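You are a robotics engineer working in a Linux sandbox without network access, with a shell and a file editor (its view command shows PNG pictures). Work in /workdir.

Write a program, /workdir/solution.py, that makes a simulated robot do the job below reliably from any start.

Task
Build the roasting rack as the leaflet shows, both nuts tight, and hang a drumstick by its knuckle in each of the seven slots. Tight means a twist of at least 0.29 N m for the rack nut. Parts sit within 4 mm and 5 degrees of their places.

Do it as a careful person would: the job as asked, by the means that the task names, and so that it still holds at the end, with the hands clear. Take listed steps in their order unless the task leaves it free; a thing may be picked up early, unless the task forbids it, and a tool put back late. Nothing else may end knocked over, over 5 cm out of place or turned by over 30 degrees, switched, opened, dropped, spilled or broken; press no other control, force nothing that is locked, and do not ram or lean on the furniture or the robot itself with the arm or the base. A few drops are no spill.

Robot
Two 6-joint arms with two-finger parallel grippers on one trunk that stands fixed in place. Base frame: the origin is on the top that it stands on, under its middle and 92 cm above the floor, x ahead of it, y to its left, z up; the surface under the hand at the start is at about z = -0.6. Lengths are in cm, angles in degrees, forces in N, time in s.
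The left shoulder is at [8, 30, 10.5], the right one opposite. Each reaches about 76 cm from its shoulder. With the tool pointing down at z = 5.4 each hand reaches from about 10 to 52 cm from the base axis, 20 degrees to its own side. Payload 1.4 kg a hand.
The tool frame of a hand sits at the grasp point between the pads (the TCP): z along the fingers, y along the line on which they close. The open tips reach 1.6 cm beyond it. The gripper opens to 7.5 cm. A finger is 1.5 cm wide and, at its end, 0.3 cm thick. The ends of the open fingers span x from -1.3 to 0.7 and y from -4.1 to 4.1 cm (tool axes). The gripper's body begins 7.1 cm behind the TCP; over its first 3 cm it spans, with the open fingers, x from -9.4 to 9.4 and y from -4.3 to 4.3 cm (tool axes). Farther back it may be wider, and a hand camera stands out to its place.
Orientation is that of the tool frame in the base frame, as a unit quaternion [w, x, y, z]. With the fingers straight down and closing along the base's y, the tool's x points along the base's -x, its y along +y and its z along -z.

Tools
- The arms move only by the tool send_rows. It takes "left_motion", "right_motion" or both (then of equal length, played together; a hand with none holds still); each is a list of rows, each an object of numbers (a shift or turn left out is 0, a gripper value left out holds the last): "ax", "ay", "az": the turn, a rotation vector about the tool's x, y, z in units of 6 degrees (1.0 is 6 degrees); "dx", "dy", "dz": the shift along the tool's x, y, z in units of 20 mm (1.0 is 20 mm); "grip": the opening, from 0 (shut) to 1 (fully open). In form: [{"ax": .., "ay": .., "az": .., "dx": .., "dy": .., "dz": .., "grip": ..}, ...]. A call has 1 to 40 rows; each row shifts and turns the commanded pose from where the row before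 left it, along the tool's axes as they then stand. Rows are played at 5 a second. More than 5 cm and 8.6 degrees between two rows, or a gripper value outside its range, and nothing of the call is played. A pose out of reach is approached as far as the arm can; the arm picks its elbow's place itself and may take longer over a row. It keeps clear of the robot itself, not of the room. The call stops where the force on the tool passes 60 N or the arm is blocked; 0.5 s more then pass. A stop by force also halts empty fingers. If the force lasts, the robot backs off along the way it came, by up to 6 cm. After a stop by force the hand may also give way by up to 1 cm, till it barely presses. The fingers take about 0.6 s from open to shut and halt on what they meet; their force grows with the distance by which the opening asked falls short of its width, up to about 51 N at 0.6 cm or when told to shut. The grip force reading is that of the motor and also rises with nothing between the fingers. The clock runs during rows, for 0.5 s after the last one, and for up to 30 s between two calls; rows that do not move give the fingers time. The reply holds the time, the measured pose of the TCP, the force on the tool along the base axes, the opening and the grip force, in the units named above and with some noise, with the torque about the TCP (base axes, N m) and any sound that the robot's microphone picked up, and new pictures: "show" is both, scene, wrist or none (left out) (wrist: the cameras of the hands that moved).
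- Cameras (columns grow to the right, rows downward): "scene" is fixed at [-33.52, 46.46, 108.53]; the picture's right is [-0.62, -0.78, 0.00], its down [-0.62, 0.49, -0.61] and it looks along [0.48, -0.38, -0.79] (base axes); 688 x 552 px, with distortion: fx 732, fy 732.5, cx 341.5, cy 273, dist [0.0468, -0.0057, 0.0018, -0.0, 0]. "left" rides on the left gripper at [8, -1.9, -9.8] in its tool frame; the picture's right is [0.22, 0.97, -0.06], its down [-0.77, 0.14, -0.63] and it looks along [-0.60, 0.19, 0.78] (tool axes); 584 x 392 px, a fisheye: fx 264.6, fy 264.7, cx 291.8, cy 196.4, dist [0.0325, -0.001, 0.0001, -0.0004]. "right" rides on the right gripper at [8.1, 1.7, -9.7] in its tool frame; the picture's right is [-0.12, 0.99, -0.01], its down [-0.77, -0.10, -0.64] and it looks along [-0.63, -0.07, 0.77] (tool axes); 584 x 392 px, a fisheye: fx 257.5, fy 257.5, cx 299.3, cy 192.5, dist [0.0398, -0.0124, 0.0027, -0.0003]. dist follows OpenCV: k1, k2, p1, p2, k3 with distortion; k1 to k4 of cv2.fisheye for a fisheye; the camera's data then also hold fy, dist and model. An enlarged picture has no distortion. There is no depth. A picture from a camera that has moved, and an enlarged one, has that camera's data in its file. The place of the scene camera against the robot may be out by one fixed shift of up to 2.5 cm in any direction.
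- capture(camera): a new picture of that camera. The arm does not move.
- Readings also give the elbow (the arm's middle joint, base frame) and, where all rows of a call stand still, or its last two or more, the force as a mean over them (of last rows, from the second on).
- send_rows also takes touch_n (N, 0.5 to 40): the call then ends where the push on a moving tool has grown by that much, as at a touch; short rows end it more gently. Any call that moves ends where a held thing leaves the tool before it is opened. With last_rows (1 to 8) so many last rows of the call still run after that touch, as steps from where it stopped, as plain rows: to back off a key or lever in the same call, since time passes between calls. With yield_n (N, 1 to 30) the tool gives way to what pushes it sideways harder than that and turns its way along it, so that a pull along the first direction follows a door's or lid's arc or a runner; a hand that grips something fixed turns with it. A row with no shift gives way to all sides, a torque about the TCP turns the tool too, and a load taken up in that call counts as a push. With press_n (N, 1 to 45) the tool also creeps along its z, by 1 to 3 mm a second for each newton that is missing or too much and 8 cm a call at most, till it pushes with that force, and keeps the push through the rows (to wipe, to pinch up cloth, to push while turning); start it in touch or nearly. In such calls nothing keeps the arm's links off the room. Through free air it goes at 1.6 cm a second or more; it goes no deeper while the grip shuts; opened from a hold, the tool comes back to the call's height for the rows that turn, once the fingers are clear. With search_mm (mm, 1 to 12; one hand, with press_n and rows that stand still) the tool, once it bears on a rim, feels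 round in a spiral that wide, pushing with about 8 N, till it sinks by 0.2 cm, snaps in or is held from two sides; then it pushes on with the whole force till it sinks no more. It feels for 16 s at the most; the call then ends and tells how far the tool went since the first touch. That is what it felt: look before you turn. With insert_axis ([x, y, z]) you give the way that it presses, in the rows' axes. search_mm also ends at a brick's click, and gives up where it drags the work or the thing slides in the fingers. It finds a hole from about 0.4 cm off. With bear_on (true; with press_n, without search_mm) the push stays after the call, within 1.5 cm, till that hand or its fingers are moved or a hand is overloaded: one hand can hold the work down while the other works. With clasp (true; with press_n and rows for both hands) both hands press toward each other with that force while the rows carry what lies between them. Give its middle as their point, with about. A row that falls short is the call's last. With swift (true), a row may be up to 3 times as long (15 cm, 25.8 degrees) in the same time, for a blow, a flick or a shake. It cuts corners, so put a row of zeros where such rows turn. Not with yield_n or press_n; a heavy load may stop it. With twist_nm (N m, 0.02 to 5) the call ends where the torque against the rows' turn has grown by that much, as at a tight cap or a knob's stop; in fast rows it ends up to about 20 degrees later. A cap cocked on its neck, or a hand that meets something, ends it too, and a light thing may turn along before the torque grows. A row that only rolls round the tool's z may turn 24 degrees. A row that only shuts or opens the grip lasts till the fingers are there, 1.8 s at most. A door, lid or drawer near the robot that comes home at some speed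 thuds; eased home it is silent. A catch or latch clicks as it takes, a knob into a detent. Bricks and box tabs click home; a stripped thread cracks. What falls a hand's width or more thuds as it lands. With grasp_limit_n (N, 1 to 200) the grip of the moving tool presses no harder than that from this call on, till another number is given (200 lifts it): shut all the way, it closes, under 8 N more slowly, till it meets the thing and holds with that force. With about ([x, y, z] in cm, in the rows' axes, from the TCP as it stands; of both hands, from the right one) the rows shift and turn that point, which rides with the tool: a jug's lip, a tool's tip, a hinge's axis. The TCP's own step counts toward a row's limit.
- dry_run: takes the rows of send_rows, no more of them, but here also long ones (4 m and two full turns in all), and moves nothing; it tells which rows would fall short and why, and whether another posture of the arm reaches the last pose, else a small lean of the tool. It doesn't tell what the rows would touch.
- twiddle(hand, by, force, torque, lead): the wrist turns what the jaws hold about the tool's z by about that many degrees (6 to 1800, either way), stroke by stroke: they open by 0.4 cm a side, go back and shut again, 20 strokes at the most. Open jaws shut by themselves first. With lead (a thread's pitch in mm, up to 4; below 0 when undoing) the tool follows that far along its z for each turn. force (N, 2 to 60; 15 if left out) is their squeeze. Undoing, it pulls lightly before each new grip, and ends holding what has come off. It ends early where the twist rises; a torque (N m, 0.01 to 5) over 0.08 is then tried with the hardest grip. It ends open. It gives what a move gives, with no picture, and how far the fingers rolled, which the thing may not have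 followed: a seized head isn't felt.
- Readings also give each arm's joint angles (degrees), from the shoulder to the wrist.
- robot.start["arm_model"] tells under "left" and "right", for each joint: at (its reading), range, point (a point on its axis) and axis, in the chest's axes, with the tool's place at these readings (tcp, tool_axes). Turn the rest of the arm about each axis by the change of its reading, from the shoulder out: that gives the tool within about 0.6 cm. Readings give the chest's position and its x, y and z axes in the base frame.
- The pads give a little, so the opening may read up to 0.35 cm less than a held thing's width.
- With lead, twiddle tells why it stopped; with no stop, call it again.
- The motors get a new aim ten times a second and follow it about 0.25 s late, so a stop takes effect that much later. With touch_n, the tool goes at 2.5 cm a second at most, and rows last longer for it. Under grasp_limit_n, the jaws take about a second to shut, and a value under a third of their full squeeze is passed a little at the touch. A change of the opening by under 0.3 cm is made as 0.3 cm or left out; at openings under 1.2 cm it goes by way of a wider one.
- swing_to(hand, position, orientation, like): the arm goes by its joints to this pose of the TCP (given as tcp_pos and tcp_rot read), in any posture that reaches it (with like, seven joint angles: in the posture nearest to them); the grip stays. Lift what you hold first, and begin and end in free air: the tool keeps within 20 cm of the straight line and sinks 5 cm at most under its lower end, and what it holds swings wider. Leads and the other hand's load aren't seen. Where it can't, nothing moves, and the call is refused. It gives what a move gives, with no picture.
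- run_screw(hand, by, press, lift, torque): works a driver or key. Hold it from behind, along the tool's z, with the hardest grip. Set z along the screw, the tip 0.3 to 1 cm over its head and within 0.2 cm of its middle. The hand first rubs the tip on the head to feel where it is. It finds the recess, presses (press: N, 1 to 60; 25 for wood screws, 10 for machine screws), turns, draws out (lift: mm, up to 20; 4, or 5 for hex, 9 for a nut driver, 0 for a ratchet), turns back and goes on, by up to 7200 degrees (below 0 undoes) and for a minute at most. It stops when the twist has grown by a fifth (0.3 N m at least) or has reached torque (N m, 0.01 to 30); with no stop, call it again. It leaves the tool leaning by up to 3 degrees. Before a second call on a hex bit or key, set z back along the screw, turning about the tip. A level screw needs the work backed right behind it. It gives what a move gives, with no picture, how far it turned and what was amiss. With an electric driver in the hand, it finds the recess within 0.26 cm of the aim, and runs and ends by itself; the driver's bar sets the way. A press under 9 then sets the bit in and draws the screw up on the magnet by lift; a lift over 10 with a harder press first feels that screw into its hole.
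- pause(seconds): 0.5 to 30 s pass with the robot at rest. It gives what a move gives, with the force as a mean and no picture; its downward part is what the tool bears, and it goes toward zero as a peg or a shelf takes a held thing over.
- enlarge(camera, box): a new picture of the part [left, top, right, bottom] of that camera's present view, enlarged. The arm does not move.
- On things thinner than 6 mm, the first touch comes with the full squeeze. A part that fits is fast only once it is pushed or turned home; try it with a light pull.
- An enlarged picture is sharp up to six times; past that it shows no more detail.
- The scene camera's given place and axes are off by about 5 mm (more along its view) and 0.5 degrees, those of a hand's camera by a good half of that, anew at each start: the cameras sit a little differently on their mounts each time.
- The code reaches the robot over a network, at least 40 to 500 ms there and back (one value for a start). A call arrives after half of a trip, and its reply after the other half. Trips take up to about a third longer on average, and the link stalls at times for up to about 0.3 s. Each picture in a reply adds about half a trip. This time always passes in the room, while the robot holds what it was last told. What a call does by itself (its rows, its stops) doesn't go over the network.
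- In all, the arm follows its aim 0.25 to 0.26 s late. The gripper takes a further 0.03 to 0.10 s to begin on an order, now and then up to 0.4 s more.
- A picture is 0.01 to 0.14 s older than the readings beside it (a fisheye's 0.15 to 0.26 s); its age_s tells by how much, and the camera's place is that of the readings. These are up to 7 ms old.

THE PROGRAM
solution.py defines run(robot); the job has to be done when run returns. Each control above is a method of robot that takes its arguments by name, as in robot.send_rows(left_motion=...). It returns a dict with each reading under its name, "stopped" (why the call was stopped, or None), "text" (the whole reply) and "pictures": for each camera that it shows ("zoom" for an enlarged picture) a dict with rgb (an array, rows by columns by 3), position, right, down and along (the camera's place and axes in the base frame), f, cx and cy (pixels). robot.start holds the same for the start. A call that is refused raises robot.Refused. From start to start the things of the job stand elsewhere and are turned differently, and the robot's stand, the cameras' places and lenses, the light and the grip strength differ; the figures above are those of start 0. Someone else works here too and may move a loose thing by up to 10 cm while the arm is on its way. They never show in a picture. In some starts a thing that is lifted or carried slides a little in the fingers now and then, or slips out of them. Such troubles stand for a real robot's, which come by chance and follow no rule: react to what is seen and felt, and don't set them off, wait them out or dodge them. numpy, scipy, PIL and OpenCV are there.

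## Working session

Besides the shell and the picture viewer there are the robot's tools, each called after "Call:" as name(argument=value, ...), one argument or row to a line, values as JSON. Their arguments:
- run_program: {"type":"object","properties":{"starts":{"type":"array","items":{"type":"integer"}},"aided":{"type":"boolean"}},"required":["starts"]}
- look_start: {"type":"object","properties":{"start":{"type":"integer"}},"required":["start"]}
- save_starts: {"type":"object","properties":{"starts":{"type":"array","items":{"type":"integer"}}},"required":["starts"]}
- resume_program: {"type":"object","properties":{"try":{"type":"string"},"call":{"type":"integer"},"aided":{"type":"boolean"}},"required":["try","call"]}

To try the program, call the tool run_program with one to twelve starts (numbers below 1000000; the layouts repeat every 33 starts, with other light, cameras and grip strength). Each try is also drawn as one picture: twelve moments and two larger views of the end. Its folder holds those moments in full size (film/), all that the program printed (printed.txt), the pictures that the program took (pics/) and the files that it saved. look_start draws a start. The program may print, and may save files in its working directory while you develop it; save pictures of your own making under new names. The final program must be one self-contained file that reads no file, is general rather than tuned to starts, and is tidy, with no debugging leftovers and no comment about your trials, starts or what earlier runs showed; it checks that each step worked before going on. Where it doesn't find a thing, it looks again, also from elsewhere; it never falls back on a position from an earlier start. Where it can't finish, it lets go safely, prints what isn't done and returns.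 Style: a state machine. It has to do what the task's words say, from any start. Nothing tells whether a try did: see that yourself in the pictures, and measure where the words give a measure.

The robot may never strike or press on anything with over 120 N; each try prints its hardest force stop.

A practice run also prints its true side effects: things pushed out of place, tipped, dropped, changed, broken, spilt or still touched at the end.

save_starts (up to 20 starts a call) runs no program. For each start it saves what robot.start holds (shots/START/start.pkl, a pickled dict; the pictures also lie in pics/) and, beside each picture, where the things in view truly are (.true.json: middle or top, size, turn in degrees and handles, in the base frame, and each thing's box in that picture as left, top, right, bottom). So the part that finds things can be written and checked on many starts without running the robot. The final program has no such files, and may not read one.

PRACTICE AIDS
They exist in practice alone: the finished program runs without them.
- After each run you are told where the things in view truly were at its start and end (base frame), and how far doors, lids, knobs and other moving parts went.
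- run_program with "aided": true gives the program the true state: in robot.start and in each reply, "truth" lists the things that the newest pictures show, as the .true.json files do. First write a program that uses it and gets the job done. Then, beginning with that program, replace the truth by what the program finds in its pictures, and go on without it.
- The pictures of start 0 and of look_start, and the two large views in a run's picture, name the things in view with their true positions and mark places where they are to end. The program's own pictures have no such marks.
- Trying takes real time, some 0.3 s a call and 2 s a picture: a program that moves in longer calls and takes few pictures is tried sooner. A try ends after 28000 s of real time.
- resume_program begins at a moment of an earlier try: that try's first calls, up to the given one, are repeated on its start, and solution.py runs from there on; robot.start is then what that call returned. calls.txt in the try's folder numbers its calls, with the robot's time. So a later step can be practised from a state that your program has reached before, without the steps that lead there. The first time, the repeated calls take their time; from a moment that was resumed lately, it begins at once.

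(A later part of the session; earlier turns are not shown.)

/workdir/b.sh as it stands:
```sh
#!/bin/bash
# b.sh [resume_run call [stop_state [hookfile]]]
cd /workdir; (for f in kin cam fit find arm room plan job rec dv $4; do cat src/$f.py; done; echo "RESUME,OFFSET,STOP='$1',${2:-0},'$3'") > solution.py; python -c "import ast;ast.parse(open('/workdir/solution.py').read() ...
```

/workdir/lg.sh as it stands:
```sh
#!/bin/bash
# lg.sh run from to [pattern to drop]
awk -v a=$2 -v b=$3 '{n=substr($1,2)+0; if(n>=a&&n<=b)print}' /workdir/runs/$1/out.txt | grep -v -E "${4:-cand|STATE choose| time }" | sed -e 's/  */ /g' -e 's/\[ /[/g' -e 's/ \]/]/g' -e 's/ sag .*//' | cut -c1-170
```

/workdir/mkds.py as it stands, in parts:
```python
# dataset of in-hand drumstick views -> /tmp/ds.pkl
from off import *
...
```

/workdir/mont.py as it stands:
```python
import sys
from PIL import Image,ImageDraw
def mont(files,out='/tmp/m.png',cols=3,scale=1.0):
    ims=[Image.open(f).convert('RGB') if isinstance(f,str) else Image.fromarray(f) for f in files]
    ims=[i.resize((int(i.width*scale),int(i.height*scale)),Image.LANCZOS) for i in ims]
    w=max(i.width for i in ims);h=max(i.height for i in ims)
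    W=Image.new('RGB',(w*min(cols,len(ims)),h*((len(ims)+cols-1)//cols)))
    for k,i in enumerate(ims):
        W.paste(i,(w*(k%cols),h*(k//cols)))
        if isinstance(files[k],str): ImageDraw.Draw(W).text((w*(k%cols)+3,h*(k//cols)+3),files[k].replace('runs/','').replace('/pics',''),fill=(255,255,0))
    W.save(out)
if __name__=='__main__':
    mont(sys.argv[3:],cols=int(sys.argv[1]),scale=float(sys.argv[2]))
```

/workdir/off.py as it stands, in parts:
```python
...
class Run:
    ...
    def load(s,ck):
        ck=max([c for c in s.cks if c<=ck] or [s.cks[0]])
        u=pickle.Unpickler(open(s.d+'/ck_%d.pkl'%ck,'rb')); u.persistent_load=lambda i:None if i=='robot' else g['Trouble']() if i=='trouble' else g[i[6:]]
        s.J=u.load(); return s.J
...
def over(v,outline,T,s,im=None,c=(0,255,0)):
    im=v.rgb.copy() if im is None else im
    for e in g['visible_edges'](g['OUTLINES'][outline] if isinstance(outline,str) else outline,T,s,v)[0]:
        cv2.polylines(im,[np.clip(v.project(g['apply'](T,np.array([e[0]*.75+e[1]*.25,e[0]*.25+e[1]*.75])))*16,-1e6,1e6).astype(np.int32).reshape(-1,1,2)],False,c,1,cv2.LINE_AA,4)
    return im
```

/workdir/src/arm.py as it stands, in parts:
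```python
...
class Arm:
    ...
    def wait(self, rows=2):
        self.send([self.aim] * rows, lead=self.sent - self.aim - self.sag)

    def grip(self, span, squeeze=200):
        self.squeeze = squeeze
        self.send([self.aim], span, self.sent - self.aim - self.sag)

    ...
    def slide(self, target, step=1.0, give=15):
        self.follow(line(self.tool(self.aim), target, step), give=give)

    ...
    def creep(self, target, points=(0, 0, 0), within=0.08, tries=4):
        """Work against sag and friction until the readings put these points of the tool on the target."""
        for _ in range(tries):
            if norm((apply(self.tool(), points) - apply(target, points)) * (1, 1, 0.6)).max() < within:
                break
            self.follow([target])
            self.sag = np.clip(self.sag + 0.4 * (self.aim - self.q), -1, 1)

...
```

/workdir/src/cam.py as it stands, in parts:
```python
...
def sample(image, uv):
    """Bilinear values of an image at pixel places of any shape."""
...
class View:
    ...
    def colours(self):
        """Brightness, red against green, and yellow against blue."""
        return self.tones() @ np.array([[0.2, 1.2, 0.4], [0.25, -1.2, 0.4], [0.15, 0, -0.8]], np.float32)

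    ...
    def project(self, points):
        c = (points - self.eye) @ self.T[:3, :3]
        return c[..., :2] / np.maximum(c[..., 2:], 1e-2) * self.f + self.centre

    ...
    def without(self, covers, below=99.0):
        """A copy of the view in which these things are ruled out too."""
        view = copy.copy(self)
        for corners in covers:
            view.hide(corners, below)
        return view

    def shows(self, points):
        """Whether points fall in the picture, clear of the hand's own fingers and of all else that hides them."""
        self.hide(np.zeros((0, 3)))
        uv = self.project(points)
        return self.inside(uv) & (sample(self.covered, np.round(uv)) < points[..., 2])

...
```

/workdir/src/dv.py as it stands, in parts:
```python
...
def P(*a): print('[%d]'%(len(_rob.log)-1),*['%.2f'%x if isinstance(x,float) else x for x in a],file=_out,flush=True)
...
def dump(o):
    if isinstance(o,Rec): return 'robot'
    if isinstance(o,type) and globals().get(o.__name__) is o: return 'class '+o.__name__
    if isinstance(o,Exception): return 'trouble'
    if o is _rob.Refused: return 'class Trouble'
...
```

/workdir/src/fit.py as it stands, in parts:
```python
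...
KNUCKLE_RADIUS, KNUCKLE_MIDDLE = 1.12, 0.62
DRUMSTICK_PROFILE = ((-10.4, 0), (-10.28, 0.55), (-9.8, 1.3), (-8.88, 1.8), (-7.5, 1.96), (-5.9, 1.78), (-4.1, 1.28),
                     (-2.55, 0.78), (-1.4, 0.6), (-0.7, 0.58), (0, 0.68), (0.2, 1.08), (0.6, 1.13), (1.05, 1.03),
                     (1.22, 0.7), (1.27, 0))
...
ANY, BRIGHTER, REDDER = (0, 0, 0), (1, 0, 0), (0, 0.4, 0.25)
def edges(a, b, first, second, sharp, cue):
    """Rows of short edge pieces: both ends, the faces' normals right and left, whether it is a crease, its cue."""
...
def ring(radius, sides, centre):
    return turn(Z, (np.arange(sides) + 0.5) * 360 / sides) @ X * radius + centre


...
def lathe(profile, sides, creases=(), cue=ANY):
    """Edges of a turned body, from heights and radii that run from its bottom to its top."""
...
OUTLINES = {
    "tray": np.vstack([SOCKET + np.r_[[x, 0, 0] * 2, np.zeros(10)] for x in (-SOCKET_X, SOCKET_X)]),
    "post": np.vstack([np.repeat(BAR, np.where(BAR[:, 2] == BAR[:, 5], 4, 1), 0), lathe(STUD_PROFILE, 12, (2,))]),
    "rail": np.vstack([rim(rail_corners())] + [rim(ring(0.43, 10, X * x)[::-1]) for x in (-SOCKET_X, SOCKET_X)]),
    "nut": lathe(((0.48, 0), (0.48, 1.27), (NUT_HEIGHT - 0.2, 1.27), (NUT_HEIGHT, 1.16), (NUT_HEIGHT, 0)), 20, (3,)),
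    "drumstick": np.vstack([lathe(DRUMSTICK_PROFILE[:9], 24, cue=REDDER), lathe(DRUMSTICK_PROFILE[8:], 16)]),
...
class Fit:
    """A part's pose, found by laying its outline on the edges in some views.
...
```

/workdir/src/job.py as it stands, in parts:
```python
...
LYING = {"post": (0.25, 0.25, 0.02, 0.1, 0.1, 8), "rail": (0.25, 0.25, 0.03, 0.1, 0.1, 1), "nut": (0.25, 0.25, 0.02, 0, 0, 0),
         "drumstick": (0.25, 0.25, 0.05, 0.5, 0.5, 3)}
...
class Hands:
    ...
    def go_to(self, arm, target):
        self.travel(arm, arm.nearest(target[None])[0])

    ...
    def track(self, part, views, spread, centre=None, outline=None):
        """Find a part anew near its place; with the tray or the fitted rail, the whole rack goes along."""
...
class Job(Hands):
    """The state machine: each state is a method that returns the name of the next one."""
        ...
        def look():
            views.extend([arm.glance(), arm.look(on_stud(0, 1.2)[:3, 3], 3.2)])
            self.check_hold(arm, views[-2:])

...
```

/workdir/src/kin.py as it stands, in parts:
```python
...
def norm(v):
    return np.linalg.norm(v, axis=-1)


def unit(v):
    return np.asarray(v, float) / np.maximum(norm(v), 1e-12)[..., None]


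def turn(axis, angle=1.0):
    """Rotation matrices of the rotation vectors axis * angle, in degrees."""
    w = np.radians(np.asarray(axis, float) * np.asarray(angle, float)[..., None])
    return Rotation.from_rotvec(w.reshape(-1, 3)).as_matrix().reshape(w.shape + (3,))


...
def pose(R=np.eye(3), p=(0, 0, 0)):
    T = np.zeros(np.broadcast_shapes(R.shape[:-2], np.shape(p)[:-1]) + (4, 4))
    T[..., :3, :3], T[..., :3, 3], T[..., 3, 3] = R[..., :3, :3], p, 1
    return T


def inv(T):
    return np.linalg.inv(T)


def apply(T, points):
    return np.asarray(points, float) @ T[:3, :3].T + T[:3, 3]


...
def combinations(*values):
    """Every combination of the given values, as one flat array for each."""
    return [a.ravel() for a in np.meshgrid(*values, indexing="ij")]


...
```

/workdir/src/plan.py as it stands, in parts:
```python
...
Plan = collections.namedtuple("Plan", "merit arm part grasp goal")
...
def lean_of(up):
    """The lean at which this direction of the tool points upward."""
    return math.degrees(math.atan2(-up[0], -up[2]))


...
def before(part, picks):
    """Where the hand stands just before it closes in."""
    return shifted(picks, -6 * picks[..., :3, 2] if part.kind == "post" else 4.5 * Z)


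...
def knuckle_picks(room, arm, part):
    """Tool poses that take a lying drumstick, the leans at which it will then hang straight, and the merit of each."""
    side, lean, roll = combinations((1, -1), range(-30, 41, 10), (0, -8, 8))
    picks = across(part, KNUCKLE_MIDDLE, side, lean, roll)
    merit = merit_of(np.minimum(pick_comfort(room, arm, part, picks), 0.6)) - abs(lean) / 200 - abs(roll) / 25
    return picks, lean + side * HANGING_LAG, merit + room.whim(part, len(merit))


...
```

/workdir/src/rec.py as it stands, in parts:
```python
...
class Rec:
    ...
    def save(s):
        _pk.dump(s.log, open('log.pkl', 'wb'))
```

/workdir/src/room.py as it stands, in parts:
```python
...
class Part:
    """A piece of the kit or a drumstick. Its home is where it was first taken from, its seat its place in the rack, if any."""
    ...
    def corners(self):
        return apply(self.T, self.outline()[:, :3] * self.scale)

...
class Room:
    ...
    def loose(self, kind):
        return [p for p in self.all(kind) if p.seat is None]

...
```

```bash
cd /workdir && cat > t_hold.py <<'E'
from off import *
import sys,time
D=pickle.load(open('/tmp/ds.pkl','rb'))
MEAT=lathe(DRUMSTICK_PROFILE[:9],12); MEAT=MEAT[MEAT[:,2]!=MEAT[:,5]]
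def swung(view, pivot, scale):
    swing, tilt = combinations(range(-80, 121, 4), range(-24, 25, 3))
    poses = pivot @ pose(turn(Y, swing) @ turn(X, 180 + tilt)) @ pose(p=-KNUCKLE_MIDDLE * scale * Z)
    redness = view.colours() @ np.float32(REDDER)
    bone = np.median(sample(redness, view.project(apply(pivot, ring(0.4, 9, 0)))))
    points, normals = (np.einsum("mij,nj->mni", poses[:, :3, :3], v) for v in ((MEAT[:, :3] + MEAT[:, 3:6]) * scale / 2, MEAT[:, 6:9]))
    points += poses[:, None, :3, 3]
    areas = np.maximum((normals * (view.eye - points)).sum(-1), 0) * norm(MEAT[:, 3:5]) / norm(view.eye - points) ** 3
    view = view.without([apply(pivot, [ring(1.0, 8, Z * z) for z in (-.5, .5)]).reshape(-1, 3)])
    meaty = np.clip((sample(redness, view.project(points)) - bone - 0.13) / .06, -1, 1)
    w = areas * view.shows(points)
    k = (w * meaty).sum(1).argmax()
    return poses[k], (w[k] * meaty[k]).sum() / w[k].sum(), swing[k], tilt[k]
RING=int(sys.argv[1])
O=OUTLINES['drumstick']
if RING:
    r=ring(0.6,16,-1.4*Z); n=unit((r+np.roll(r,-1,0))*(1,1,0))
    O=np.vstack([O,edges(r,np.roll(r,-1,0),n,n,1,np.multiply(REDDER,RING))])
res=[];ims=[]
for i,d in enumerate(D):
    for v in d['views']: v.covered=None
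    rail=Part('rail',d['rail'],d['scale']); V=[v.without([rail.corners()],rail.T[2,3]) for v in d['views']]
    tool=V[0].tool; t=time.time()
    T,q,sw,ti=swung(V[0],tool@pose(p=(-.1,0,.75)),d['scale'])
    fr=T@pose(p=KNUCKLE_MIDDLE*d['scale']*Z)
    f=Fit(O,V,T,d['scale'],fr,(.2,.05,.2,3,6,0))
    f=Fit(O,V,f.T,d['scale'],fr,(.2,.05,.2,3,6,0))
    h=inv(tool)@f.T
    res.append((i,q,sw,ti,lean_of(h[:3,2]),-np.degrees(np.arcsin(h[1,2])),f.support,f.merit,f.pieces,*apply(h,KNUCKLE_MIDDLE*d['scale']*Z),time.time()-t))
    ims.append(np.hstack([cv2.resize(over(v,O,f.T,d['scale']),(292,292)) for v in V]))
    for v in d['views']: v.cache.clear()
res=np.array(res); pickle.dump((res,ims),open('/tmp/res%d.pkl'%RING,'wb'))
print(np.percentile(res,(0,5,25,50,75,95,100),axis=0)); print(res[np.argsort(res[:,6])[:12]])
E
python t_hold.py 0 | head -7; python t_hold.py 1 | head -7;  python t_hold.py -1 | head -7
```

```text
[[  0.     0.13 -56.   -21.   -57.96 -25.91   0.28   0.13  42.    -0.5   -0.07   0.21   0.29]
 [  8.9    0.24 -16.8  -15.   -16.13 -19.9    0.47   0.25  65.5   -0.39  -0.05   0.41   0.34]
 [ 44.5    0.46  12.     0.    14.06  -6.13   0.69   0.38  84.5   -0.22  -0.02   0.58   0.37]
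 [ 89.     0.62  24.     3.    24.99  -0.84   0.79   0.45 114.    -0.1    0.02   0.72   0.43]
 [133.5    0.8   44.     9.    43.76   2.56   0.88   0.51 122.5    0.07   0.04   0.84   0.45]
 [169.1    0.9   80.4   21.    82.48  15.84   0.95   0.57 129.1    0.27   0.07   0.99   0.48]
 [178.     0.99 100.    24.    99.29  25.72   1.     0.67 140.     0.88   0.15   1.63   0.5 ]]
[[  0.     0.13 -56.   -21.   -57.95 -25.9    0.26   0.11  54.    -0.49  -0.07   0.21   0.3 ]
 [  8.9    0.24 -16.8  -15.   -16.03 -19.88   0.4    0.22  80.9   -0.39  -0.05   0.38   0.37]
 [ 44.5    0.46  12.     0.    14.08  -6.03   0.61   0.34  99.    -0.23  -0.02   0.58   0.41]
 [ 89.     0.62  24.     3.    25.02  -0.83   0.7    0.41 129.    -0.1    0.02   0.72   0.45]
 [133.5    0.8   44.     9.    43.81   2.57   0.77   0.45 137.5    0.05   0.04   0.84   0.48]
 [169.1    0.9   80.4   21.    82.49  15.84   0.83   0.51 145.1    0.26   0.07   0.99   0.51]
 [178.     0.99 100.    24.    98.94  27.91   0.86   0.56 156.     0.87   0.15   1.63   0.53]]
[[  0.     0.13 -56.   -21.   -57.92 -25.93   0.21   0.1   46.    -0.45  -0.12  -0.03   0.32]
 [  8.9    0.24 -16.8  -15.   -16.06 -19.81   0.43   0.23  65.9   -0.35  -0.07   0.21   0.36]
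 [ 44.5    0.46  12.     0.    13.71  -6.03   0.66   0.36  98.    -0.14  -0.01   0.46   0.42]
 [ 89.     0.62  24.     3.    24.33  -0.99   0.75   0.42 127.     0.03   0.02   0.62   0.47]
 [133.5    0.8   44.     9.    43.61   2.61   0.79   0.46 136.5    0.17   0.05   0.77   0.49]
 [169.1    0.9   80.4   21.    77.21  15.59   0.9    0.54 145.     0.41   0.09   1.01   0.52]
 [178.     0.99 100.    24.    94.99  25.61   0.98   0.61 154.     0.94   0.15   1.64   0.54]]
```

```bash
cd /workdir && cat > /tmp/v.py <<'E'
import pickle,numpy as np,cv2,sys
from PIL import Image
np.set_printoptions(precision=2,suppress=True,linewidth=200)
res,ims=pickle.load(open('/tmp/res%s.pkl'%sys.argv[1],'rb'))
ks=list(np.argsort(res[:,6])[:12]) if len(sys.argv)<3 else [int(a) for a in sys.argv[2:]]
print(res[ks])
I=[cv2.putText(cv2.resize(ims[k],(400,200)),str(k),(3,15),0,.55,(255,255,0),2) for k in ks]
I+=[I[0]*0]*(-len(I)%3)
Image.fromarray(np.vstack([np.hstack(I[i:i+3]) for i in range(0,len(I),3)])).save('/tmp/m.png')
E
python /tmp/v.py 0
```

```text
[[177.     0.15 100.     6.    99.29  -7.29   0.28   0.13  82.    -0.11   0.04   0.94   0.37]
 [178.     0.63  -4.    18.    -5.98 -17.98   0.35   0.19 134.     0.28  -0.05   1.07   0.46]
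 [129.     0.25  92.   -21.    94.52  25.72   0.37   0.2   82.    -0.11   0.03   0.72   0.36]
 [ 99.     0.24  80.    15.    88.93  -8.33   0.39   0.19  94.     0.15  -0.06   0.4    0.39]
 [169.     0.48 -56.     0.   -57.96  -5.48   0.41   0.24  70.     0.13   0.03   1.04   0.36]
 [154.     0.46 -24.     6.   -19.83  -4.64   0.44   0.25  81.    -0.44   0.03   0.51   0.38]
 [160.     0.36  80.    15.    76.3   -8.48   0.45   0.27  71.    -0.35   0.05   0.34   0.34]
 [138.     0.19 -28.    18.   -29.7  -18.9    0.47   0.26  86.     0.3   -0.04   0.98   0.38]
 [173.     0.31  -8.    18.    -6.94 -18.43   0.47   0.23 122.     0.05  -0.05   0.99   0.48]
 [ 71.     0.45  76.    15.    82.36  -8.78   0.47   0.25  79.     0.14  -0.07   0.42   0.36]
 [ 50.     0.78 -28.     0.   -25.89  -0.18   0.47   0.27  85.    -0.16   0.01   0.41   0.38]
 [ 93.     0.46  72.     6.    84.16  -6.97   0.47   0.23  85.     0.01   0.06   0.81   0.33]]
```

View /tmp/m.png

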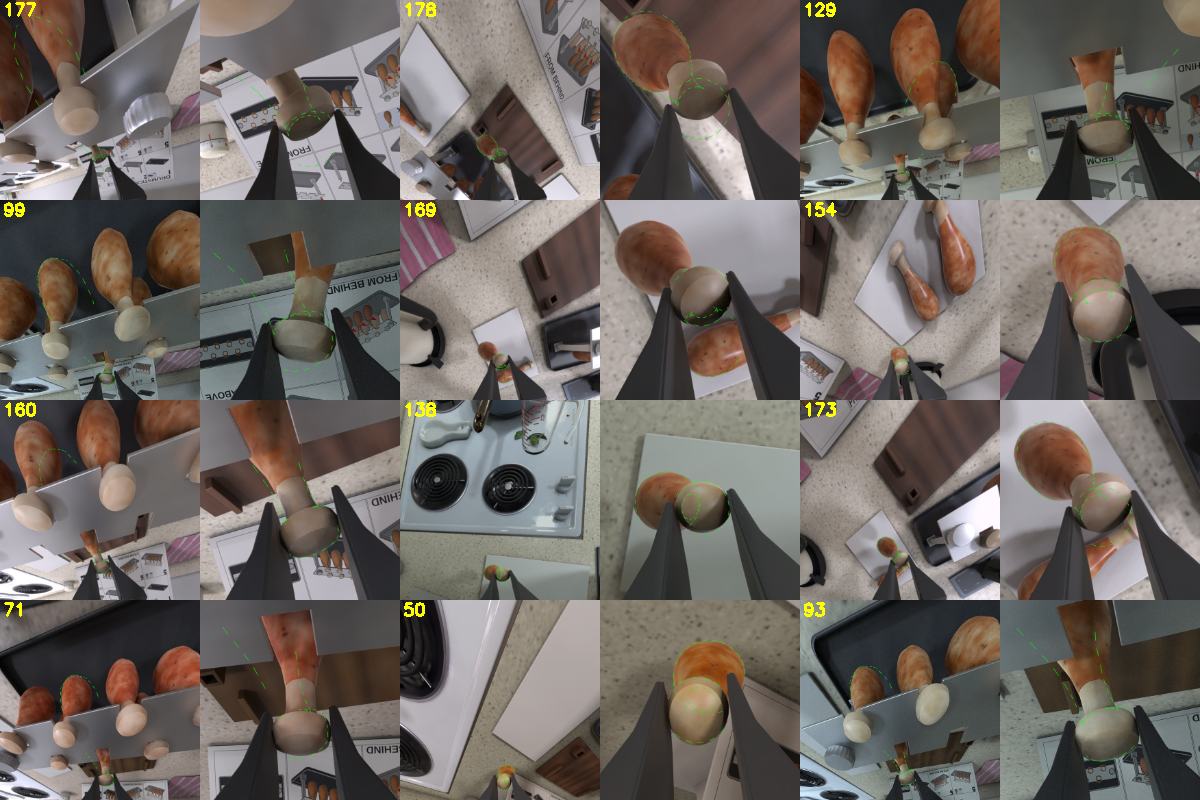

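```bash
cd /workdir && cat > /tmp/t.py <<'E'
from off import *
D=pickle.load(open('/tmp/ds.pkl','rb')); res,_=pickle.load(open('/tmp/res0.pkl','rb'))
name=None
for d,r in zip(D,res):
    if not d['name'].startswith('024'): continue
    if d['name']!=name: name=d['name']; L=Run(name).L; last=-1; print('\n'+name,end='')
    h=d['views'][0].hand; c=d['call']
    g=max(i for i in range(c) if L[i][0]=='send_rows' and L[i][1].get(h+'_motion',[{}])[0].get('grip')==0)
    if g!=last: print('\n %d %s F%.1f w%.2f:'%(g,h[0],L[g][2][h+'_finger_force'],L[g][2][h+'_opening']-2.24*d['scale']),end=''); last=g; n=0
    n+=1
    if n>5: continue
    x=[y[2] for y in L[:c] if h+'_finger_force' in y[2]][-1]; T=d['views'][0].tool
    print(' | F%.1f l%.0f s%.0f t%.0f'%(x[h+'_finger_force'],lean_of(T[2,:3]),r[4],r[5])+('?' if r[1]<.47 else ''),end='')
E
PYTHONPATH=. python /tmp/t.py
```

```text
Traceback (most recent call last):
  File "/tmp/t.py", line 1, in <module>
    from off import *
  File "/workdir/off.py", line 2, in <module>
    import os,pickle,glob,numpy as np,cv2
ModuleNotFoundError: No module named 'cv2'
```

```bash
cd /workdir && echo $PYTHONPATH; cp /tmp/t.py t_tmp.py && python t_tmp.py
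```

```text
024_start35
 606 r F2.7 w0.07: | F1.7 l10 s11 t1 | F5.8 l10 s10 t1
 639 r F3.1 w0.06: | F3.5 l10 s18 t-1 | F3.0 l17 s18 t-1
 667 r F4.2 w0.04: | F3.6 l10 s21 t3 | F3.7 l19 s20 t3
 700 l F3.0 w0.06: | F2.4 l30 s31 t-1 | F3.0 l40 s31 t-1 | F2.9 l48 s38 t-2? | F5.4 l37 s43 t-2? | F5.1 l41 s44 t-2?
 742 r F2.5 w0.07: | F1.4 l11 s8 t4? | F4.2 l22 s20 t0 | F4.6 l19 s63 t4 | F4.4 l27 s71 t5?
 779 r F3.3 w0.06: | F3.7 l20 s33 t-1 | F2.8 l32 s68 t2?
 816 r F6.1 w0.01: | F5.0 l10 s23 t1 | F5.3 l23 s82 t-9?
024_start56
 483 r F2.3 w0.08: | F1.5 l10 s12 t6? | F1.7 l21 s14 t5? | F6.5 l13 s17 t5 | F6.3 l16 s17 t5
 520 r F4.1 w0.04: | F3.2 l10 s25 t5 | F3.7 l25 s25 t5
 554 l F2.3 w0.10: | F2.4 l0 s2 t5? | F2.1 l21 s14 t4? | F5.7 l14 s17 t3?
 595 r F5.6 w0.02: | F3.8 l10 s29 t-5? | F3.5 l27 s28 t-5
 629 r F2.3 w0.06: | F2.6 l10 s18 t-7? | F6.3 l17 s21 t-6 | F5.8 l2 s17 t-7? | F6.3 l15 s20 t-6 | F5.8 l29 s71 t-3?
 696 l F5.6 w0.02: | F4.5 l0 s-20 t-3? | F4.4 l-21 s-16 t-5 | F3.6 l34 s14 t-8? | F4.3 l12 s14 t-7?
 773 r F3.5 w0.02: | F1.9 l37 s32 t19 | F4.0 l33 s89 t-8? | F4.0 l91 s71 t10? | F3.8 l41 s57 t14 | F3.8 l32 s81 t17?
024_start58
 532 l F4.3 w0.06: | F3.7 l10 s36 t-0 | F4.4 l36 s36 t0
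 568 l F19.3 w-0.01: | F4.9 l-0 s31 t2 | F4.7 l32 s26 t2 | F4.6 l27 s26 t2
 602 r F3.7 w0.06: | F3.9 l0 s25 t0 | F3.6 l26 s19 t2 | F3.6 l21 s20 t2
 634 r F3.7 w0.06: | F4.4 l1 s32 t-0 | F4.9 l32 s31 t-0
 667 l F1.3 w0.10: | F4.7 l10 s9 t7 | F4.4 l21 s9 t7 | F4.5 l26 s9 t7 | F4.3 l31 s9 t7 | F4.9 l40 s15 t5
 715 r F1.1 w0.06: | F5.1 l-2 s40 t3 | F4.9 l40 s95 t26?
 759 r F4.3 w0.03: | F3.1 l29 s40 t-11 | F2.7 l0 s12 t-17 | F3.1 l50 s28 t-14 | F2.7 l13 s31 t-15 | F1.6 l-39 s-27 t-22?
024_start65
 565 r F20.5 w-0.03: | F5.2 l10 s44 t-3 | F5.3 l-7 s22 t-5 | F5.2 l21 s21 t-5
 620 r F6.7 w0.04: | F4.4 l10 s38 t-5 | F4.7 l-2 s26 t-6 | F4.7 l25 s19 t-7 | F5.0 l19 s19 t-7
 665 r F5.8 w0.04: | F4.6 l10 s36 t-3 | F4.4 l-2 s24 t-4 | F4.4 l-2 s22 t-4 | F3.5 l22 s25 t-3 | F3.3 l24 s25 t-3
 715 r F6.6 w0.04: | F4.4 l20 s44 t-2? | F4.3 l2 s27 t-3 | F4.4 l27 s26 t-3
 753 r F6.9 w0.04: | F4.3 l7 s-20 t-5? | F4.0 l64 s44 t-15? | F3.9 l29 s43 t-15? | F3.8 l-17 s4 t-7? | F4.1 l39 s13 t-9?
 807 r F6.3 w0.01: | F4.2 l11 s-16 t-14 | F4.7 l66 s28 t-20 | F4.4 l-2 s20 t-20 | F3.7 l96 s72 t-23 | F4.9 l28 s60 t-21
```

```bash
cd /workdir && ./lg.sh 024_start58 559 568 | grep -E "again|open"; ./lg.sh 024_start65 555 565 | grep -E "again|open"; cat > src/h1.py <<'E'
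def _exp(self):
    def rd(tag): P(tag, 'w%.2f'%(arm.opening-2.24*self.scale), 'F%.1f'%arm.grip_force, end()) 
    def end():
        arm.wait(3); return '-> w%.2f F%.1f'%(arm.opening-2.24*self.scale, arm.grip_force)
    picks=[]
    for arm in self.arms:
        for part in self.room.loose('drumstick'):
            T,_,m=knuckle_picks(self.room,arm,part); picks.append(Plan(m.max(),arm,part,inv(part.T)@T[m.argmax()],None))
    todo=[p for a in self.arms for p in sorted([p for p in picks if p.arm is a and p.merit>.3],key=lambda p:-p.merit)[:1]]
    for plan in todo:
        arm,part=plan.arm,plan.part
        arm.grip(4.2*self.scale); self.go_to(arm,before(part,part.T@plan.grasp))
        self.track(part,[arm.look(part.corners(),3)],LYING['drumstick'])
        arm.slide(part.T@plan.grasp,.7); arm.creep(part.T@plan.grasp); P('ARM',arm.hand)
        arm.grip(0,2); w=arm.opening; rd('base')
        for gap,lo,l in((.8,6,1),(.8,1,1),(.35,1,1),(.35,2,2)):
            arm.grip(w+gap,lo); o=arm.opening-w; arm.grip(0,l); rd('gap %.2f (%.2f) lim %d %d'%(gap,o,lo,l))
        for lim in (2,6):
            for d in (.1,.05,0,-.05,-.1):
                arm.grip(w+.6,lim); arm.grip(w+d,lim); rd('pos %.2f lim %d'%(d,lim))
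                if lim==2: arm.grip(0,2); rd('   then shut')
        arm.grip(3.6*self.scale,6); arm.slide(before(part,arm.tool()),.7)
    return None
Job.choose=_exp
E
./b.sh "" 0 "" h1
```

```text
[562] again 6.00
[564] again 5.30
[566] again 5.70
[568] open -0.01 19.30
[559] again 6.60
[561] again 20.30
[563] again 19.40
[565] open -0.03 20.50
```

Call:
run_program(
  starts=[65,58,56],
)

```text
start 65: the program ran to its end; ended at 428 s after 283 calls; force stops 0; side effects: none; picture: runs/025_start65/film.png
truly, at the start (base frame, cm): drip tray middle [21.5, -32.5, 1.0], turned -97.0 degrees; rack post middle [34.6, -22.6, 8.1], turned 92.0 degrees; rack post middle [35.4, -46.6, 8.1], turned 92.0 degrees; slotted rail middle [43.2, -34.7, 1.7], turned -101.0 degrees; chicken drumstick middle [22.2, -6.5, 2.0], turned -3.0 degrees; chicken drumstick middle [28.3, -6.8, 2.0], turned -4.0 degrees; chicken drumstick middle [35.8, -5.6, 2.0], turned -33.0 degrees; chicken drumstick middle [17.8, -58.8, 1.9], turned 2.0 degrees; chicken drumstick middle [25.1, -58.5, 1.9], turned 2.0 degrees; chicken drumstick middle [32.3, -58.2, 1.9], turned 2.0 degrees; chicken drumstick middle [39.6, -58.0, 1.9], turned 2.0 degrees; rack nut middle [34.9, -29.7, 1.2], turned -180.0 degrees; rack nut middle [34.6, -33.8, 1.2], turned 43.0 degrees; rack parts board middle [39.7, -34.4, 0.9], turned -88.0 degrees; kettle lid middle [45.7, 16.8, 20.9], turned to -0.0 degrees (shut 0.0, open 82.0); kettle middle [45.2, 14.1, 10.8], turned -100.0 degrees
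truly, at the end (base frame, cm): drip tray middle [21.5, -32.5, 1.0], turned -97.0 degrees; rack post middle [34.6, -22.6, 8.1], turned 92.0 degrees; rack post middle [35.4, -46.6, 8.1], turned 92.0 degrees; slotted rail middle [43.2, -34.7, 1.7], turned -101.0 degrees; chicken drumstick middle [22.2, -6.5, 2.0], turned -3.0 degrees; chicken drumstick middle [28.2, -7.8, 2.0], turned -3.0 degrees; chicken drumstick middle [35.8, -5.6, 2.0], turned -33.0 degrees; chicken drumstick middle [17.8, -58.8, 1.9], turned 2.0 degrees; chicken drumstick middle [25.1, -58.5, 1.9], turned 2.0 degrees; chicken drumstick middle [32.3, -58.2, 1.9], turned 2.0 degrees; chicken drumstick middle [39.6, -58.0, 1.9], turned 2.0 degrees; rack nut middle [34.9, -29.7, 1.2], turned -180.0 degrees; rack nut middle [34.6, -33.8, 1.2], turned 43.0 degrees; short chicken board middle [28.3, -6.8, -0.1], turned -94.0 degrees; kettle lid middle [45.7, 16.8, 20.9], turned to -0.0 degrees (shut 0.0, open 82.0); rack parts board middle [39.7, -34.4, 0.9], turned -88.0 degrees
truly, parts that move: kettle lid turns from 0 (shut) to 82 (open) degrees: -0 at the start, -0 to -0 on the way, -0 at the end; kettle switch turns from 0 (shut) to 14 (open) degrees: 0 at the start, 0 to 0 on the way, 0 at the end
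choose: stopped in row 1 (left hand): the held thing left the tool; the commanded pose is now the measured one
choose: stopped in row 1 (left hand): the held thing left the tool; the commanded pose is now the measured one

start 58: the program ran to its end; ended at 384 s after 232 calls; force stops 0; side effects: none; picture: runs/025_start58/film.png
truly, at the start (base frame, cm): drip tray middle [19.5, -4.8, 1.0], turned -98.0 degrees; rack post middle [37.3, 6.3, 7.5], turned -179.0 degrees; rack post middle [37.0, -15.7, 7.5], turned 89.0 degrees; slotted rail middle [44.9, -5.2, 1.6], turned -95.0 degrees; chicken drumstick middle [19.3, 20.2, 1.9], turned 173.0 degrees; chicken drumstick middle [27.0, 19.3, 1.9], turned 173.0 degrees; chicken drumstick middle [34.7, 18.4, 1.9], turned 173.0 degrees; chicken drumstick middle [17.2, -27.2, 2.0], turned 156.0 degrees; chicken drumstick middle [23.4, -29.5, 2.0], turned -38.0 degrees; chicken drumstick middle [30.1, -31.6, 2.0], turned 169.0 degrees; chicken drumstick middle [38.5, -29.8, 2.0], turned -177.0 degrees; rack nut middle [36.5, 3.0, 1.1], turned 162.0 degrees; rack nut middle [37.5, -10.7, 1.1], turned 115.0 degrees; long chicken board middle [27.7, -30.0, 0.0], turned -96.0 degrees; short chicken board middle [27.0, 19.4, -0.1], turned -97.0 degrees; kettle switch middle [35.5, 38.8, 3.3], turned to 0.0 degrees (shut 0.0, open 14.0)
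truly, at the end (base frame, cm): drip tray middle [19.5, -4.8, 1.0], turned -98.0 degrees; rack post middle [37.3, 6.3, 7.5], turned -179.0 degrees; rack post middle [37.0, -15.7, 7.5], turned 89.0 degrees; slotted rail middle [44.9, -5.2, 1.6], turned -95.0 degrees; chicken drumstick middle [19.3, 20.2, 1.9], turned 173.0 degrees; chicken drumstick middle [27.0, 19.3, 1.9], turned 173.0 degrees; chicken drumstick middle [34.6, 18.4, 1.9], turned 175.0 degrees; chicken drumstick middle [17.2, -27.2, 2.0], turned 155.0 degrees; chicken drumstick middle [23.4, -29.5, 2.0], turned -38.0 degrees; chicken drumstick middle [30.1, -31.6, 2.0], turned 169.0 degrees; chicken drumstick middle [38.5, -29.8, 2.0], turned -177.0 degrees; rack nut middle [36.5, 3.0, 1.1], turned 162.0 degrees; rack nut middle [37.5, -10.7, 1.1], turned 115.0 degrees; long chicken board middle [27.7, -30.0, 0.0], turned -96.0 degrees; kettle lid middle [45.5, 43.5, 21.0], turned to -0.0 degrees (shut 0.0, open 82.0); kettle switch middle [35.5, 38.8, 3.3], turned to 0.0 degrees (shut 0.0, open 14.0)
truly, parts that move: kettle switch turns from 0 (shut) to 14 (open) degrees: 0 at the start, 0 to 0 on the way, 0 at the end; kettle lid turns from 0 (shut) to 82 (open) degrees: -0 at the start, -0 to -0 on the way, -0 at the end; front left burner knob turns from 0 (shut) to 180 (open) degrees: 0 at the start, 0 to 0 on the way, 0 at the end
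choose: stopped in row 1 (left hand): the held thing left the tool; the commanded pose is now the measured one

start 56: the program ran to its end; ended at 1183 s after 884 calls; force stops 0; side effects: drumstick is still touched; picture: runs/025_start56/film.png
truly, at the start (base frame, cm): drip tray middle [20.7, -2.2, 1.3], turned -82.0 degrees; rack post middle [35.7, 14.7, 8.6], turned 10.0 degrees; rack post middle [37.1, -9.7, 8.6], turned 106.0 degrees; slotted rail middle [44.9, 0.5, 2.0], turned 89.0 degrees; chicken drumstick middle [18.3, 23.3, 2.2], turned -170.0 degrees; chicken drumstick middle [25.8, 24.6, 2.2], turned -170.0 degrees; chicken drumstick middle [33.4, 26.0, 2.2], turned -170.0 degrees; chicken drumstick middle [23.7, -26.4, 2.3], turned 8.0 degrees; chicken drumstick middle [30.6, -25.5, 2.3], turned 8.0 degrees; chicken drumstick middle [37.5, -24.5, 2.3], turned 8.0 degrees; chicken drumstick middle [44.4, -23.6, 2.3], turned 8.0 degrees; rack nut middle [35.9, 2.1, 1.5], turned -34.0 degrees; rack nut middle [38.1, -4.8, 1.5], turned 113.0 degrees; long chicken board middle [33.1, -26.7, 0.1], turned -82.0 degrees; short chicken board middle [25.8, 24.7, 0.1], turned -80.0 degrees; kettle middle [36.3, 47.5, 11.1], turned -82.0 degrees
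truly, at the end (base frame, cm): drip tray middle [20.7, -2.2, 1.3], turned -82.0 degrees; rack post middle [35.7, 14.7, 8.6], turned 10.0 degrees; rack post middle [37.1, -9.7, 8.6], turned 106.0 degrees; slotted rail middle [44.9, 0.5, 2.0], turned 89.0 degrees; chicken drumstick middle [18.3, 23.3, 2.2], turned -170.0 degrees; chicken drumstick middle [24.3, 33.2, 2.0], turned -175.0 degrees; chicken drumstick middle [29.1, 30.2, 30.2], turned -92.0 degrees; chicken drumstick middle [20.9, -26.1, 2.1], turned -57.0 degrees; chicken drumstick middle [31.7, -41.9, 1.5], turned -167.0 degrees; chicken drumstick middle [36.5, -24.1, 2.3], turned 21.0 degrees; chicken drumstick middle [43.1, -23.2, 2.3], turned 8.0 degrees; rack nut middle [35.9, 2.1, 1.5], turned -34.0 degrees; rack nut middle [38.1, -4.8, 1.5], turned 113.0 degrees; long chicken board middle [32.1, -26.4, 0.1], turned -80.0 degrees; kettle lid middle [35.9, 50.3, 21.2], turned to -0.0 degrees (shut 0.0, open 82.0); kettle switch middle [27.0, 43.8, 3.5], turned to 0.0 degrees (shut 0.0, open 14.0)
truly, parts that move: kettle lid turns from 0 (shut) to 82 (open) degrees: -0 at the start, -0 to -0 on the way, -0 at the end; front left burner knob turns from 0 (shut) to 180 (open) degrees: 0 at the start, 0 to 0 on the way, 0 at the end; kettle switch turns from 0 (shut) to 14 (open) degrees: 0 at the start, 0 to 0 on the way, 0 at the end
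choose: stopped in row 1 (right hand): the held thing left the tool; the commanded pose is now the measured one
choose: stopped in row 1 (left hand): the held thing left the tool; the commanded pose is now the measured one
choose: stopped in row 1 (left hand): the held thing left the tool; the commanded pose is now the measured one
choose: stopped in row 1 (left hand): the held thing left the tool; the commanded pose is now the measured one
choose: the drumstick is not where it was
choose: stopped in row 1 (left hand): the held thing left the tool; the commanded pose is now the measured one
choose: stopped in row 1 (left hand): the held thing left the tool; the commanded pose is now the measured one
choose: stopped in row 1 (left hand): the held thing left the tool; the commanded pose is now the measured one
choose: stopped in row 1 (left hand): the held thing left the tool; the commanded pose is now the measured one
choose: stopped in row 1 (left hand): the held thing left the tool; the commanded pose is now the measured one
choose: stopped in row 1 (left hand): the held thing left the tool; the commanded pose is now the measured one
choose: stopped in row 1 (left hand): the held thing left the tool; the commanded pose is now the measured one
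choose: stopped in row 1 (left hand): the held thing left the tool; the commanded pose is now the measured one
choose: stopped in row 1 (left hand): the held thing left the tool; the commanded pose is now the measured one
choose: the drumstick is not where it was
choose: stopped in row 1 (left hand): the held thing left the tool; the commanded pose is now the measured one
choose: stopped in row 12 (left hand): the held thing left the tool; the commanded pose is now the measured one
```

```bash
cd /workdir && for s in 65 58 56; do echo == $s; grep -E "ARM|base|gap|pos |then|TROUBLE" runs/025_start$s/out.txt | sed -e 's/^\[[0-9]*\] //' -e 's/TROUBLE.*/STOP/' -e 's/  */ /g' | head -56 | tr '\n' ';' | sed 's/ARM/\nARM/g'; echo; done
```

```text
== 65

ARM left;base w0.03 F5.2 -> w0.03 F5.8;gap 0.80 (0.80) lim 6 1 w0.03 F6.2 -> w0.03 F6.6;gap 0.80 (0.80) lim 1 1 w-0.00 F8.1 -> w0.03 F6.4;gap 0.35 (0.38) lim 1 1 w0.03 F6.1 -> w0.03 F5.9;gap 0.35 (0.38) lim 2 2 w0.03 F6.8 -> w0.03 F6.9;pos 0.10 lim 2 w0.03 F6.7 -> w0.03 F6.4; then shut w0.03 F6.2 -> w0.03 F5.8;pos 0.05 lim 2 w0.03 F5.9 -> w0.03 F6.2; then shut w0.03 F6.0 -> w0.03 F6.2;pos 0.00 lim 2 w0.03 F5.6 -> w0.03 F5.9; then shut w0.03 F5.9 -> w0.03 F5.6;pos -0.05 lim 2 w0.03 F5.8 -> w0.03 F6.1; then shut w0.03 F6.1 -> w0.03 F5.8;pos -0.10 lim 2 w0.03 F5.6 -> w0.03 F5.7; then shut w0.03 F5.8 -> w0.03 F5.8;pos 0.10 lim 6 w0.22 F0.1 -> w0.22 F0.0;pos 0.05 lim 6 w0.03 F6.5 -> w0.03 F5.4;pos 0.00 lim 6 w0.03 F5.9 -> w0.03 F6.6;STOP;
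ARM left;base w0.03 F6.4 -> w0.03 F6.8;gap 0.80 (0.80) lim 6 1 w0.03 F6.0 -> w0.03 F5.9;gap 0.80 (0.80) lim 1 1 w0.03 F5.9 -> w0.03 F5.7;gap 0.35 (0.38) lim 1 1 w0.07 F2.5 -> w0.07 F2.4;gap 0.35 (0.35) lim 2 2 w0.03 F6.7 -> w0.03 F6.1;pos 0.10 lim 2 w0.03 F6.0 -> w0.03 F5.8; then shut w0.03 F6.1 -> w0.03 F6.5;pos 0.05 lim 2 w0.07 F2.5 -> w0.07 F2.7; then shut w0.07 F2.6 -> w0.07 F2.5;STOP;
ARM left;base w0.03 F6.7 -> w0.03 F6.9;gap 0.80 (0.80) lim 6 1 w0.03 F6.2 -> w0.03 F5.3;gap 0.80 (0.80) lim 1 1 w0.03 F5.9 -> w0.03 F6.5;gap 0.35 (0.38) lim 1 1 w0.07 F2.5 -> w0.07 F2.7;gap 0.35 (0.35) lim 2 2 w0.03 F4.3 -> w0.03 F4.9;pos 0.10 lim 2 w0.03 F5.6 -> w0.03 F5.6; then shut w0.03 F5.1 -> w0.03 F5.2;pos 0.05 lim 2 w0.03 F5.6 -> w0.03 F5.2; then shut w0.03 F6.3 -> w0.03 F6.0;pos 0.00 lim 2 w0.03 F6.2 -> w0.03 F5.7; then shut w0.03 F5.7 -> w0.03 F5.4;pos -0.05 lim 2 w0.03 F5.8 -> w0.03 F6.3; then shut w0.03 F6.1 -> w0.03 F6.2;pos -0.10 lim 2 w0.03 F5.8 -> w0.03 F5.7; then shut w0.03 F6.5 -> w0.03 F5.4;pos 0.10 lim 6 w0.07 F2.8 -> w0.07 F2.5;pos 0.05 lim 6 w0.07 F0.9 -> w0.07 F1.6;pos 0.00 lim 6 w0.03 F7.6 -> w-0.00 F7.4;pos -0.05 lim 6 w0.03 F6.6 -> w0.03 F6.5;pos -0.10 lim 6 w0.03 F6.4 -> w0.03 F6.3;
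ARM right;base w0.03 F6.4 -> w0.03 F7.0;gap 0.80 (0.80) lim 6 1 w0.03 F6.3 -> w0.03 F6.0;gap 0.80 (0.80) lim 1 1 w-0.00 F22.0 -> w0.03 F6.1;
== 58

ARM left;base w0.10 F1.7 -> w0.10 F1.7;gap 0.80 (0.80) lim 6 1 w0.06 F5.3 -> w0.06 F5.4;gap 0.80 (0.76) lim 1 1 w0.06 F6.0 -> w0.06 F5.6;gap 0.35 (0.38) lim 1 1 w0.10 F2.2 -> w0.10 F1.4;gap 0.35 (0.31) lim 2 2 w0.06 F4.1 -> w0.06 F4.7;pos 0.10 lim 2 w0.29 F0.0 -> w0.29 F0.0; then shut w0.06 F4.7 -> w0.06 F5.2;pos 0.05 lim 2 w0.06 F5.2 -> w0.06 F5.3; then shut w0.06 F4.7 -> w0.06 F5.2;pos 0.00 lim 2 w0.06 F5.2 -> w0.06 F5.1; then shut w0.06 F5.4 -> w0.06 F5.1;pos -0.05 lim 2 w0.10 F1.2 -> w0.10 F1.5; then shut w0.10 F1.9 -> w0.10 F1.9;STOP;
ARM left;base w0.06 F3.4 -> w0.06 F3.1;gap 0.80 (0.80) lim 6 1 w0.06 F5.0 -> w0.06 F5.7;gap 0.80 (0.80) lim 1 1 w0.06 F5.0 -> w0.06 F5.2;gap 0.35 (0.38) lim 1 1 w0.10 F2.1 -> w0.10 F2.0;gap 0.35 (0.35) lim 2 2 w0.06 F5.3 -> w0.06 F5.7;pos 0.10 lim 2 w0.25 F0.0 -> w0.25 F0.1; then shut w0.06 F5.5 -> w0.06 F5.0;pos 0.05 lim 2 w0.06 F5.1 -> w0.06 F4.9; then shut w0.06 F5.0 -> w0.06 F5.4;pos 0.00 lim 2 w0.06 F5.4 -> w0.06 F5.2; then shut w0.06 F5.3 -> w0.06 F5.1;pos -0.05 lim 2 w0.06 F5.2 -> w0.06 F5.1; then shut w0.06 F5.1 -> w0.06 F5.5;pos -0.10 lim 2 w0.06 F5.5 -> w0.06 F5.4; then shut w0.06 F5.3 -> w0.06 F4.9;pos 0.10 lim 6 w0.25 F0.0 -> w0.25 F0.0;pos 0.05 lim 6 w0.25 F0.1 -> w0.25 F0.1;pos 0.00 lim 6 w0.10 F1.5 -> w0.10 F1.9;pos -0.05 lim 6 w0.06 F4.5 -> w0.06 F3.4;pos -0.10 lim 6 w0.06 F4.7 -> w0.06 F5.1;
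ARM right;base w0.03 F6.6 -> w0.03 F5.7;gap 0.80 (0.79) lim 6 1 w0.06 F5.3 -> w0.06 F5.7;gap 0.80 (0.83) lim 1 1 w0.06 F4.9 -> w0.06 F5.0;gap 0.35 (0.11) lim 1 1 w0.06 F5.6 -> w0.06 F5.0;gap 0.35 (0.41) lim 2 2 w0.10 F1.7 -> w0.10 F2.1;pos 0.10 lim 2 w0.18 F0.1 -> w0.18 F0.1; then shut w0.03 F6.2 -> w0.03 F5.9;pos 0.05 lim 2 w0.10 F1.6 -> w0.10 F2.5; then shut w0.10 F1.9 -> w0.10 F2.2;pos 0.00 lim 2 w0.06 F4.3 -> w0.06 F3.8; then shut w0.06 F4.3 -> w0.06 F3.9;pos -0.05 lim 2 w0.06 F4.4 -> w0.06 F4.3; then shut w0.06 F4.4 -> w0.06 F4.9;pos -0.10 lim 2 w0.10 F1.8 -> w0.10 F2.3; then shut w0.10 F2.0 -> w0.10 F2.0;pos 0.10 lim 6 w0.18 F0.0 -> w0.18 F0.0;pos 0.05 lim 6 w0.18 F0.1 -> w0.18 F0.0;pos 0.00 lim 6 w0.18 F0.1 -> w0.18 F0.1;pos -0.05 lim 6 w0.06 F4.1 -> w0.06 F3.7;
== 56

ARM left;base w0.04 F4.5 -> w0.04 F4.3;gap 0.80 (0.80) lim 6 1 w0.02 F5.3 -> w0.02 F5.3;gap 0.80 (0.78) lim 1 1 w0.02 F5.1 -> w0.02 F4.6;gap 0.35 (0.38) lim 1 1 w0.02 F5.2 -> w0.02 F5.2;gap 0.35 (0.38) lim 2 2 w0.08 F2.5 -> w0.08 F2.1;pos 0.10 lim 2 w0.04 F4.4 -> w0.04 F4.2; then shut w0.04 F3.9 -> w0.04 F4.4;pos 0.05 lim 2 w0.04 F4.8 -> w0.04 F4.3; then shut w0.04 F4.6 -> w0.04 F4.9;pos 0.00 lim 2 w0.02 F4.9 -> w0.02 F4.7; then shut w0.02 F4.8 -> w0.02 F5.0;pos -0.05 lim 2 w0.02 F5.3 -> w0.02 F5.2; then shut w0.02 F5.2 -> w0.02 F5.2;pos -0.10 lim 2 w0.02 F5.1 -> w0.02 F5.3; then shut w0.02 F4.8 -> w0.02 F5.6;pos 0.10 lim 6 w0.08 F3.0 -> w0.08 F2.3;pos 0.05 lim 6 w0.10 F1.1 -> w0.10 F1.2;pos 0.00 lim 6 w0.20 F0.0 -> w0.20 F0.0;pos -0.05 lim 6 w0.02 F6.0 -> w0.02 F5.6;pos -0.10 lim 6 w0.02 F6.1 -> w0.02 F5.3;
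ARM right;base w0.02 F5.7 -> w0.02 F5.9;gap 0.80 (0.80) lim 6 1 w0.02 F5.5 -> w0.02 F5.0;gap 0.80 (0.80) lim 1 1 w0.02 F5.2 -> w0.02 F4.9;gap 0.35 (0.40) lim 1 1 w0.06 F3.2 -> w0.06 F2.5;gap 0.35 (0.34) lim 2 2 w0.04 F3.5 -> w0.04 F4.1;pos 0.10 lim 2 w0.04 F4.9 -> w0.04 F5.0; then shut w0.04 F4.5 -> w0.04 F4.0;pos 0.05 lim 2 w0.02 F4.8 -> w0.02 F5.2; then shut w0.02 F5.0 -> w0.02 F4.6;STOP;
ARM left;base w0.04 F6.1 -> w0.04 F5.9;gap 0.80 (0.80) lim 6 1 w0.02 F5.0 -> w0.04 F5.1;gap 0.80 (0.80) lim 1 1 w0.02 F5.1 -> w0.04 F4.9;gap 0.35 (0.40) lim 1 1 w0.02 F4.9 -> w0.04 F5.4;gap 0.35 (0.40) lim 2 2 w0.02 F6.1 -> w0.02 F5.8;pos 0.10 lim 2 w0.04 F6.2 -> w0.04 F5.8; then shut w0.04 F5.8 -> w0.04 F5.8;pos 0.05 lim 2 w0.10 F2.8 -> w0.08 F2.3; then shut w0.08 F2.3 -> w0.08 F2.3;pos 0.00 lim 2 w0.06 F4.1 -> w0.06 F4.0; then shut w0.06 F3.7 -> w0.06 F4.1;pos -0.05 lim 2 w0.04 F4.6 -> w0.04 F4.1; then shut w0.04 F5.1 -> w0.04 F4.3;pos -0.10 lim 2 w0.10 F2.4 -> w0.10 F1.7; then shut w0.10 F2.3 -> w0.10 F1.5;pos 0.10 lim 6 w0.30 F0.0 -> w0.30 F0.0;pos 0.05 lim 6 w0.06 F4.2 -> w0.06 F3.6;STOP;
ARM left;base w0.04 F5.4 -> w0.04 F4.7;gap 0.80 (0.82) lim 6 1 w0.02 F5.4 -> w0.04 F5.5;gap 0.80 (0.80) lim 1 1 w0.04 F4.7 -> w0.04 F5.0;gap 0.35 (0.30) lim 1 1 w0.04 F5.4 -> w0.04 F5.4;
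```

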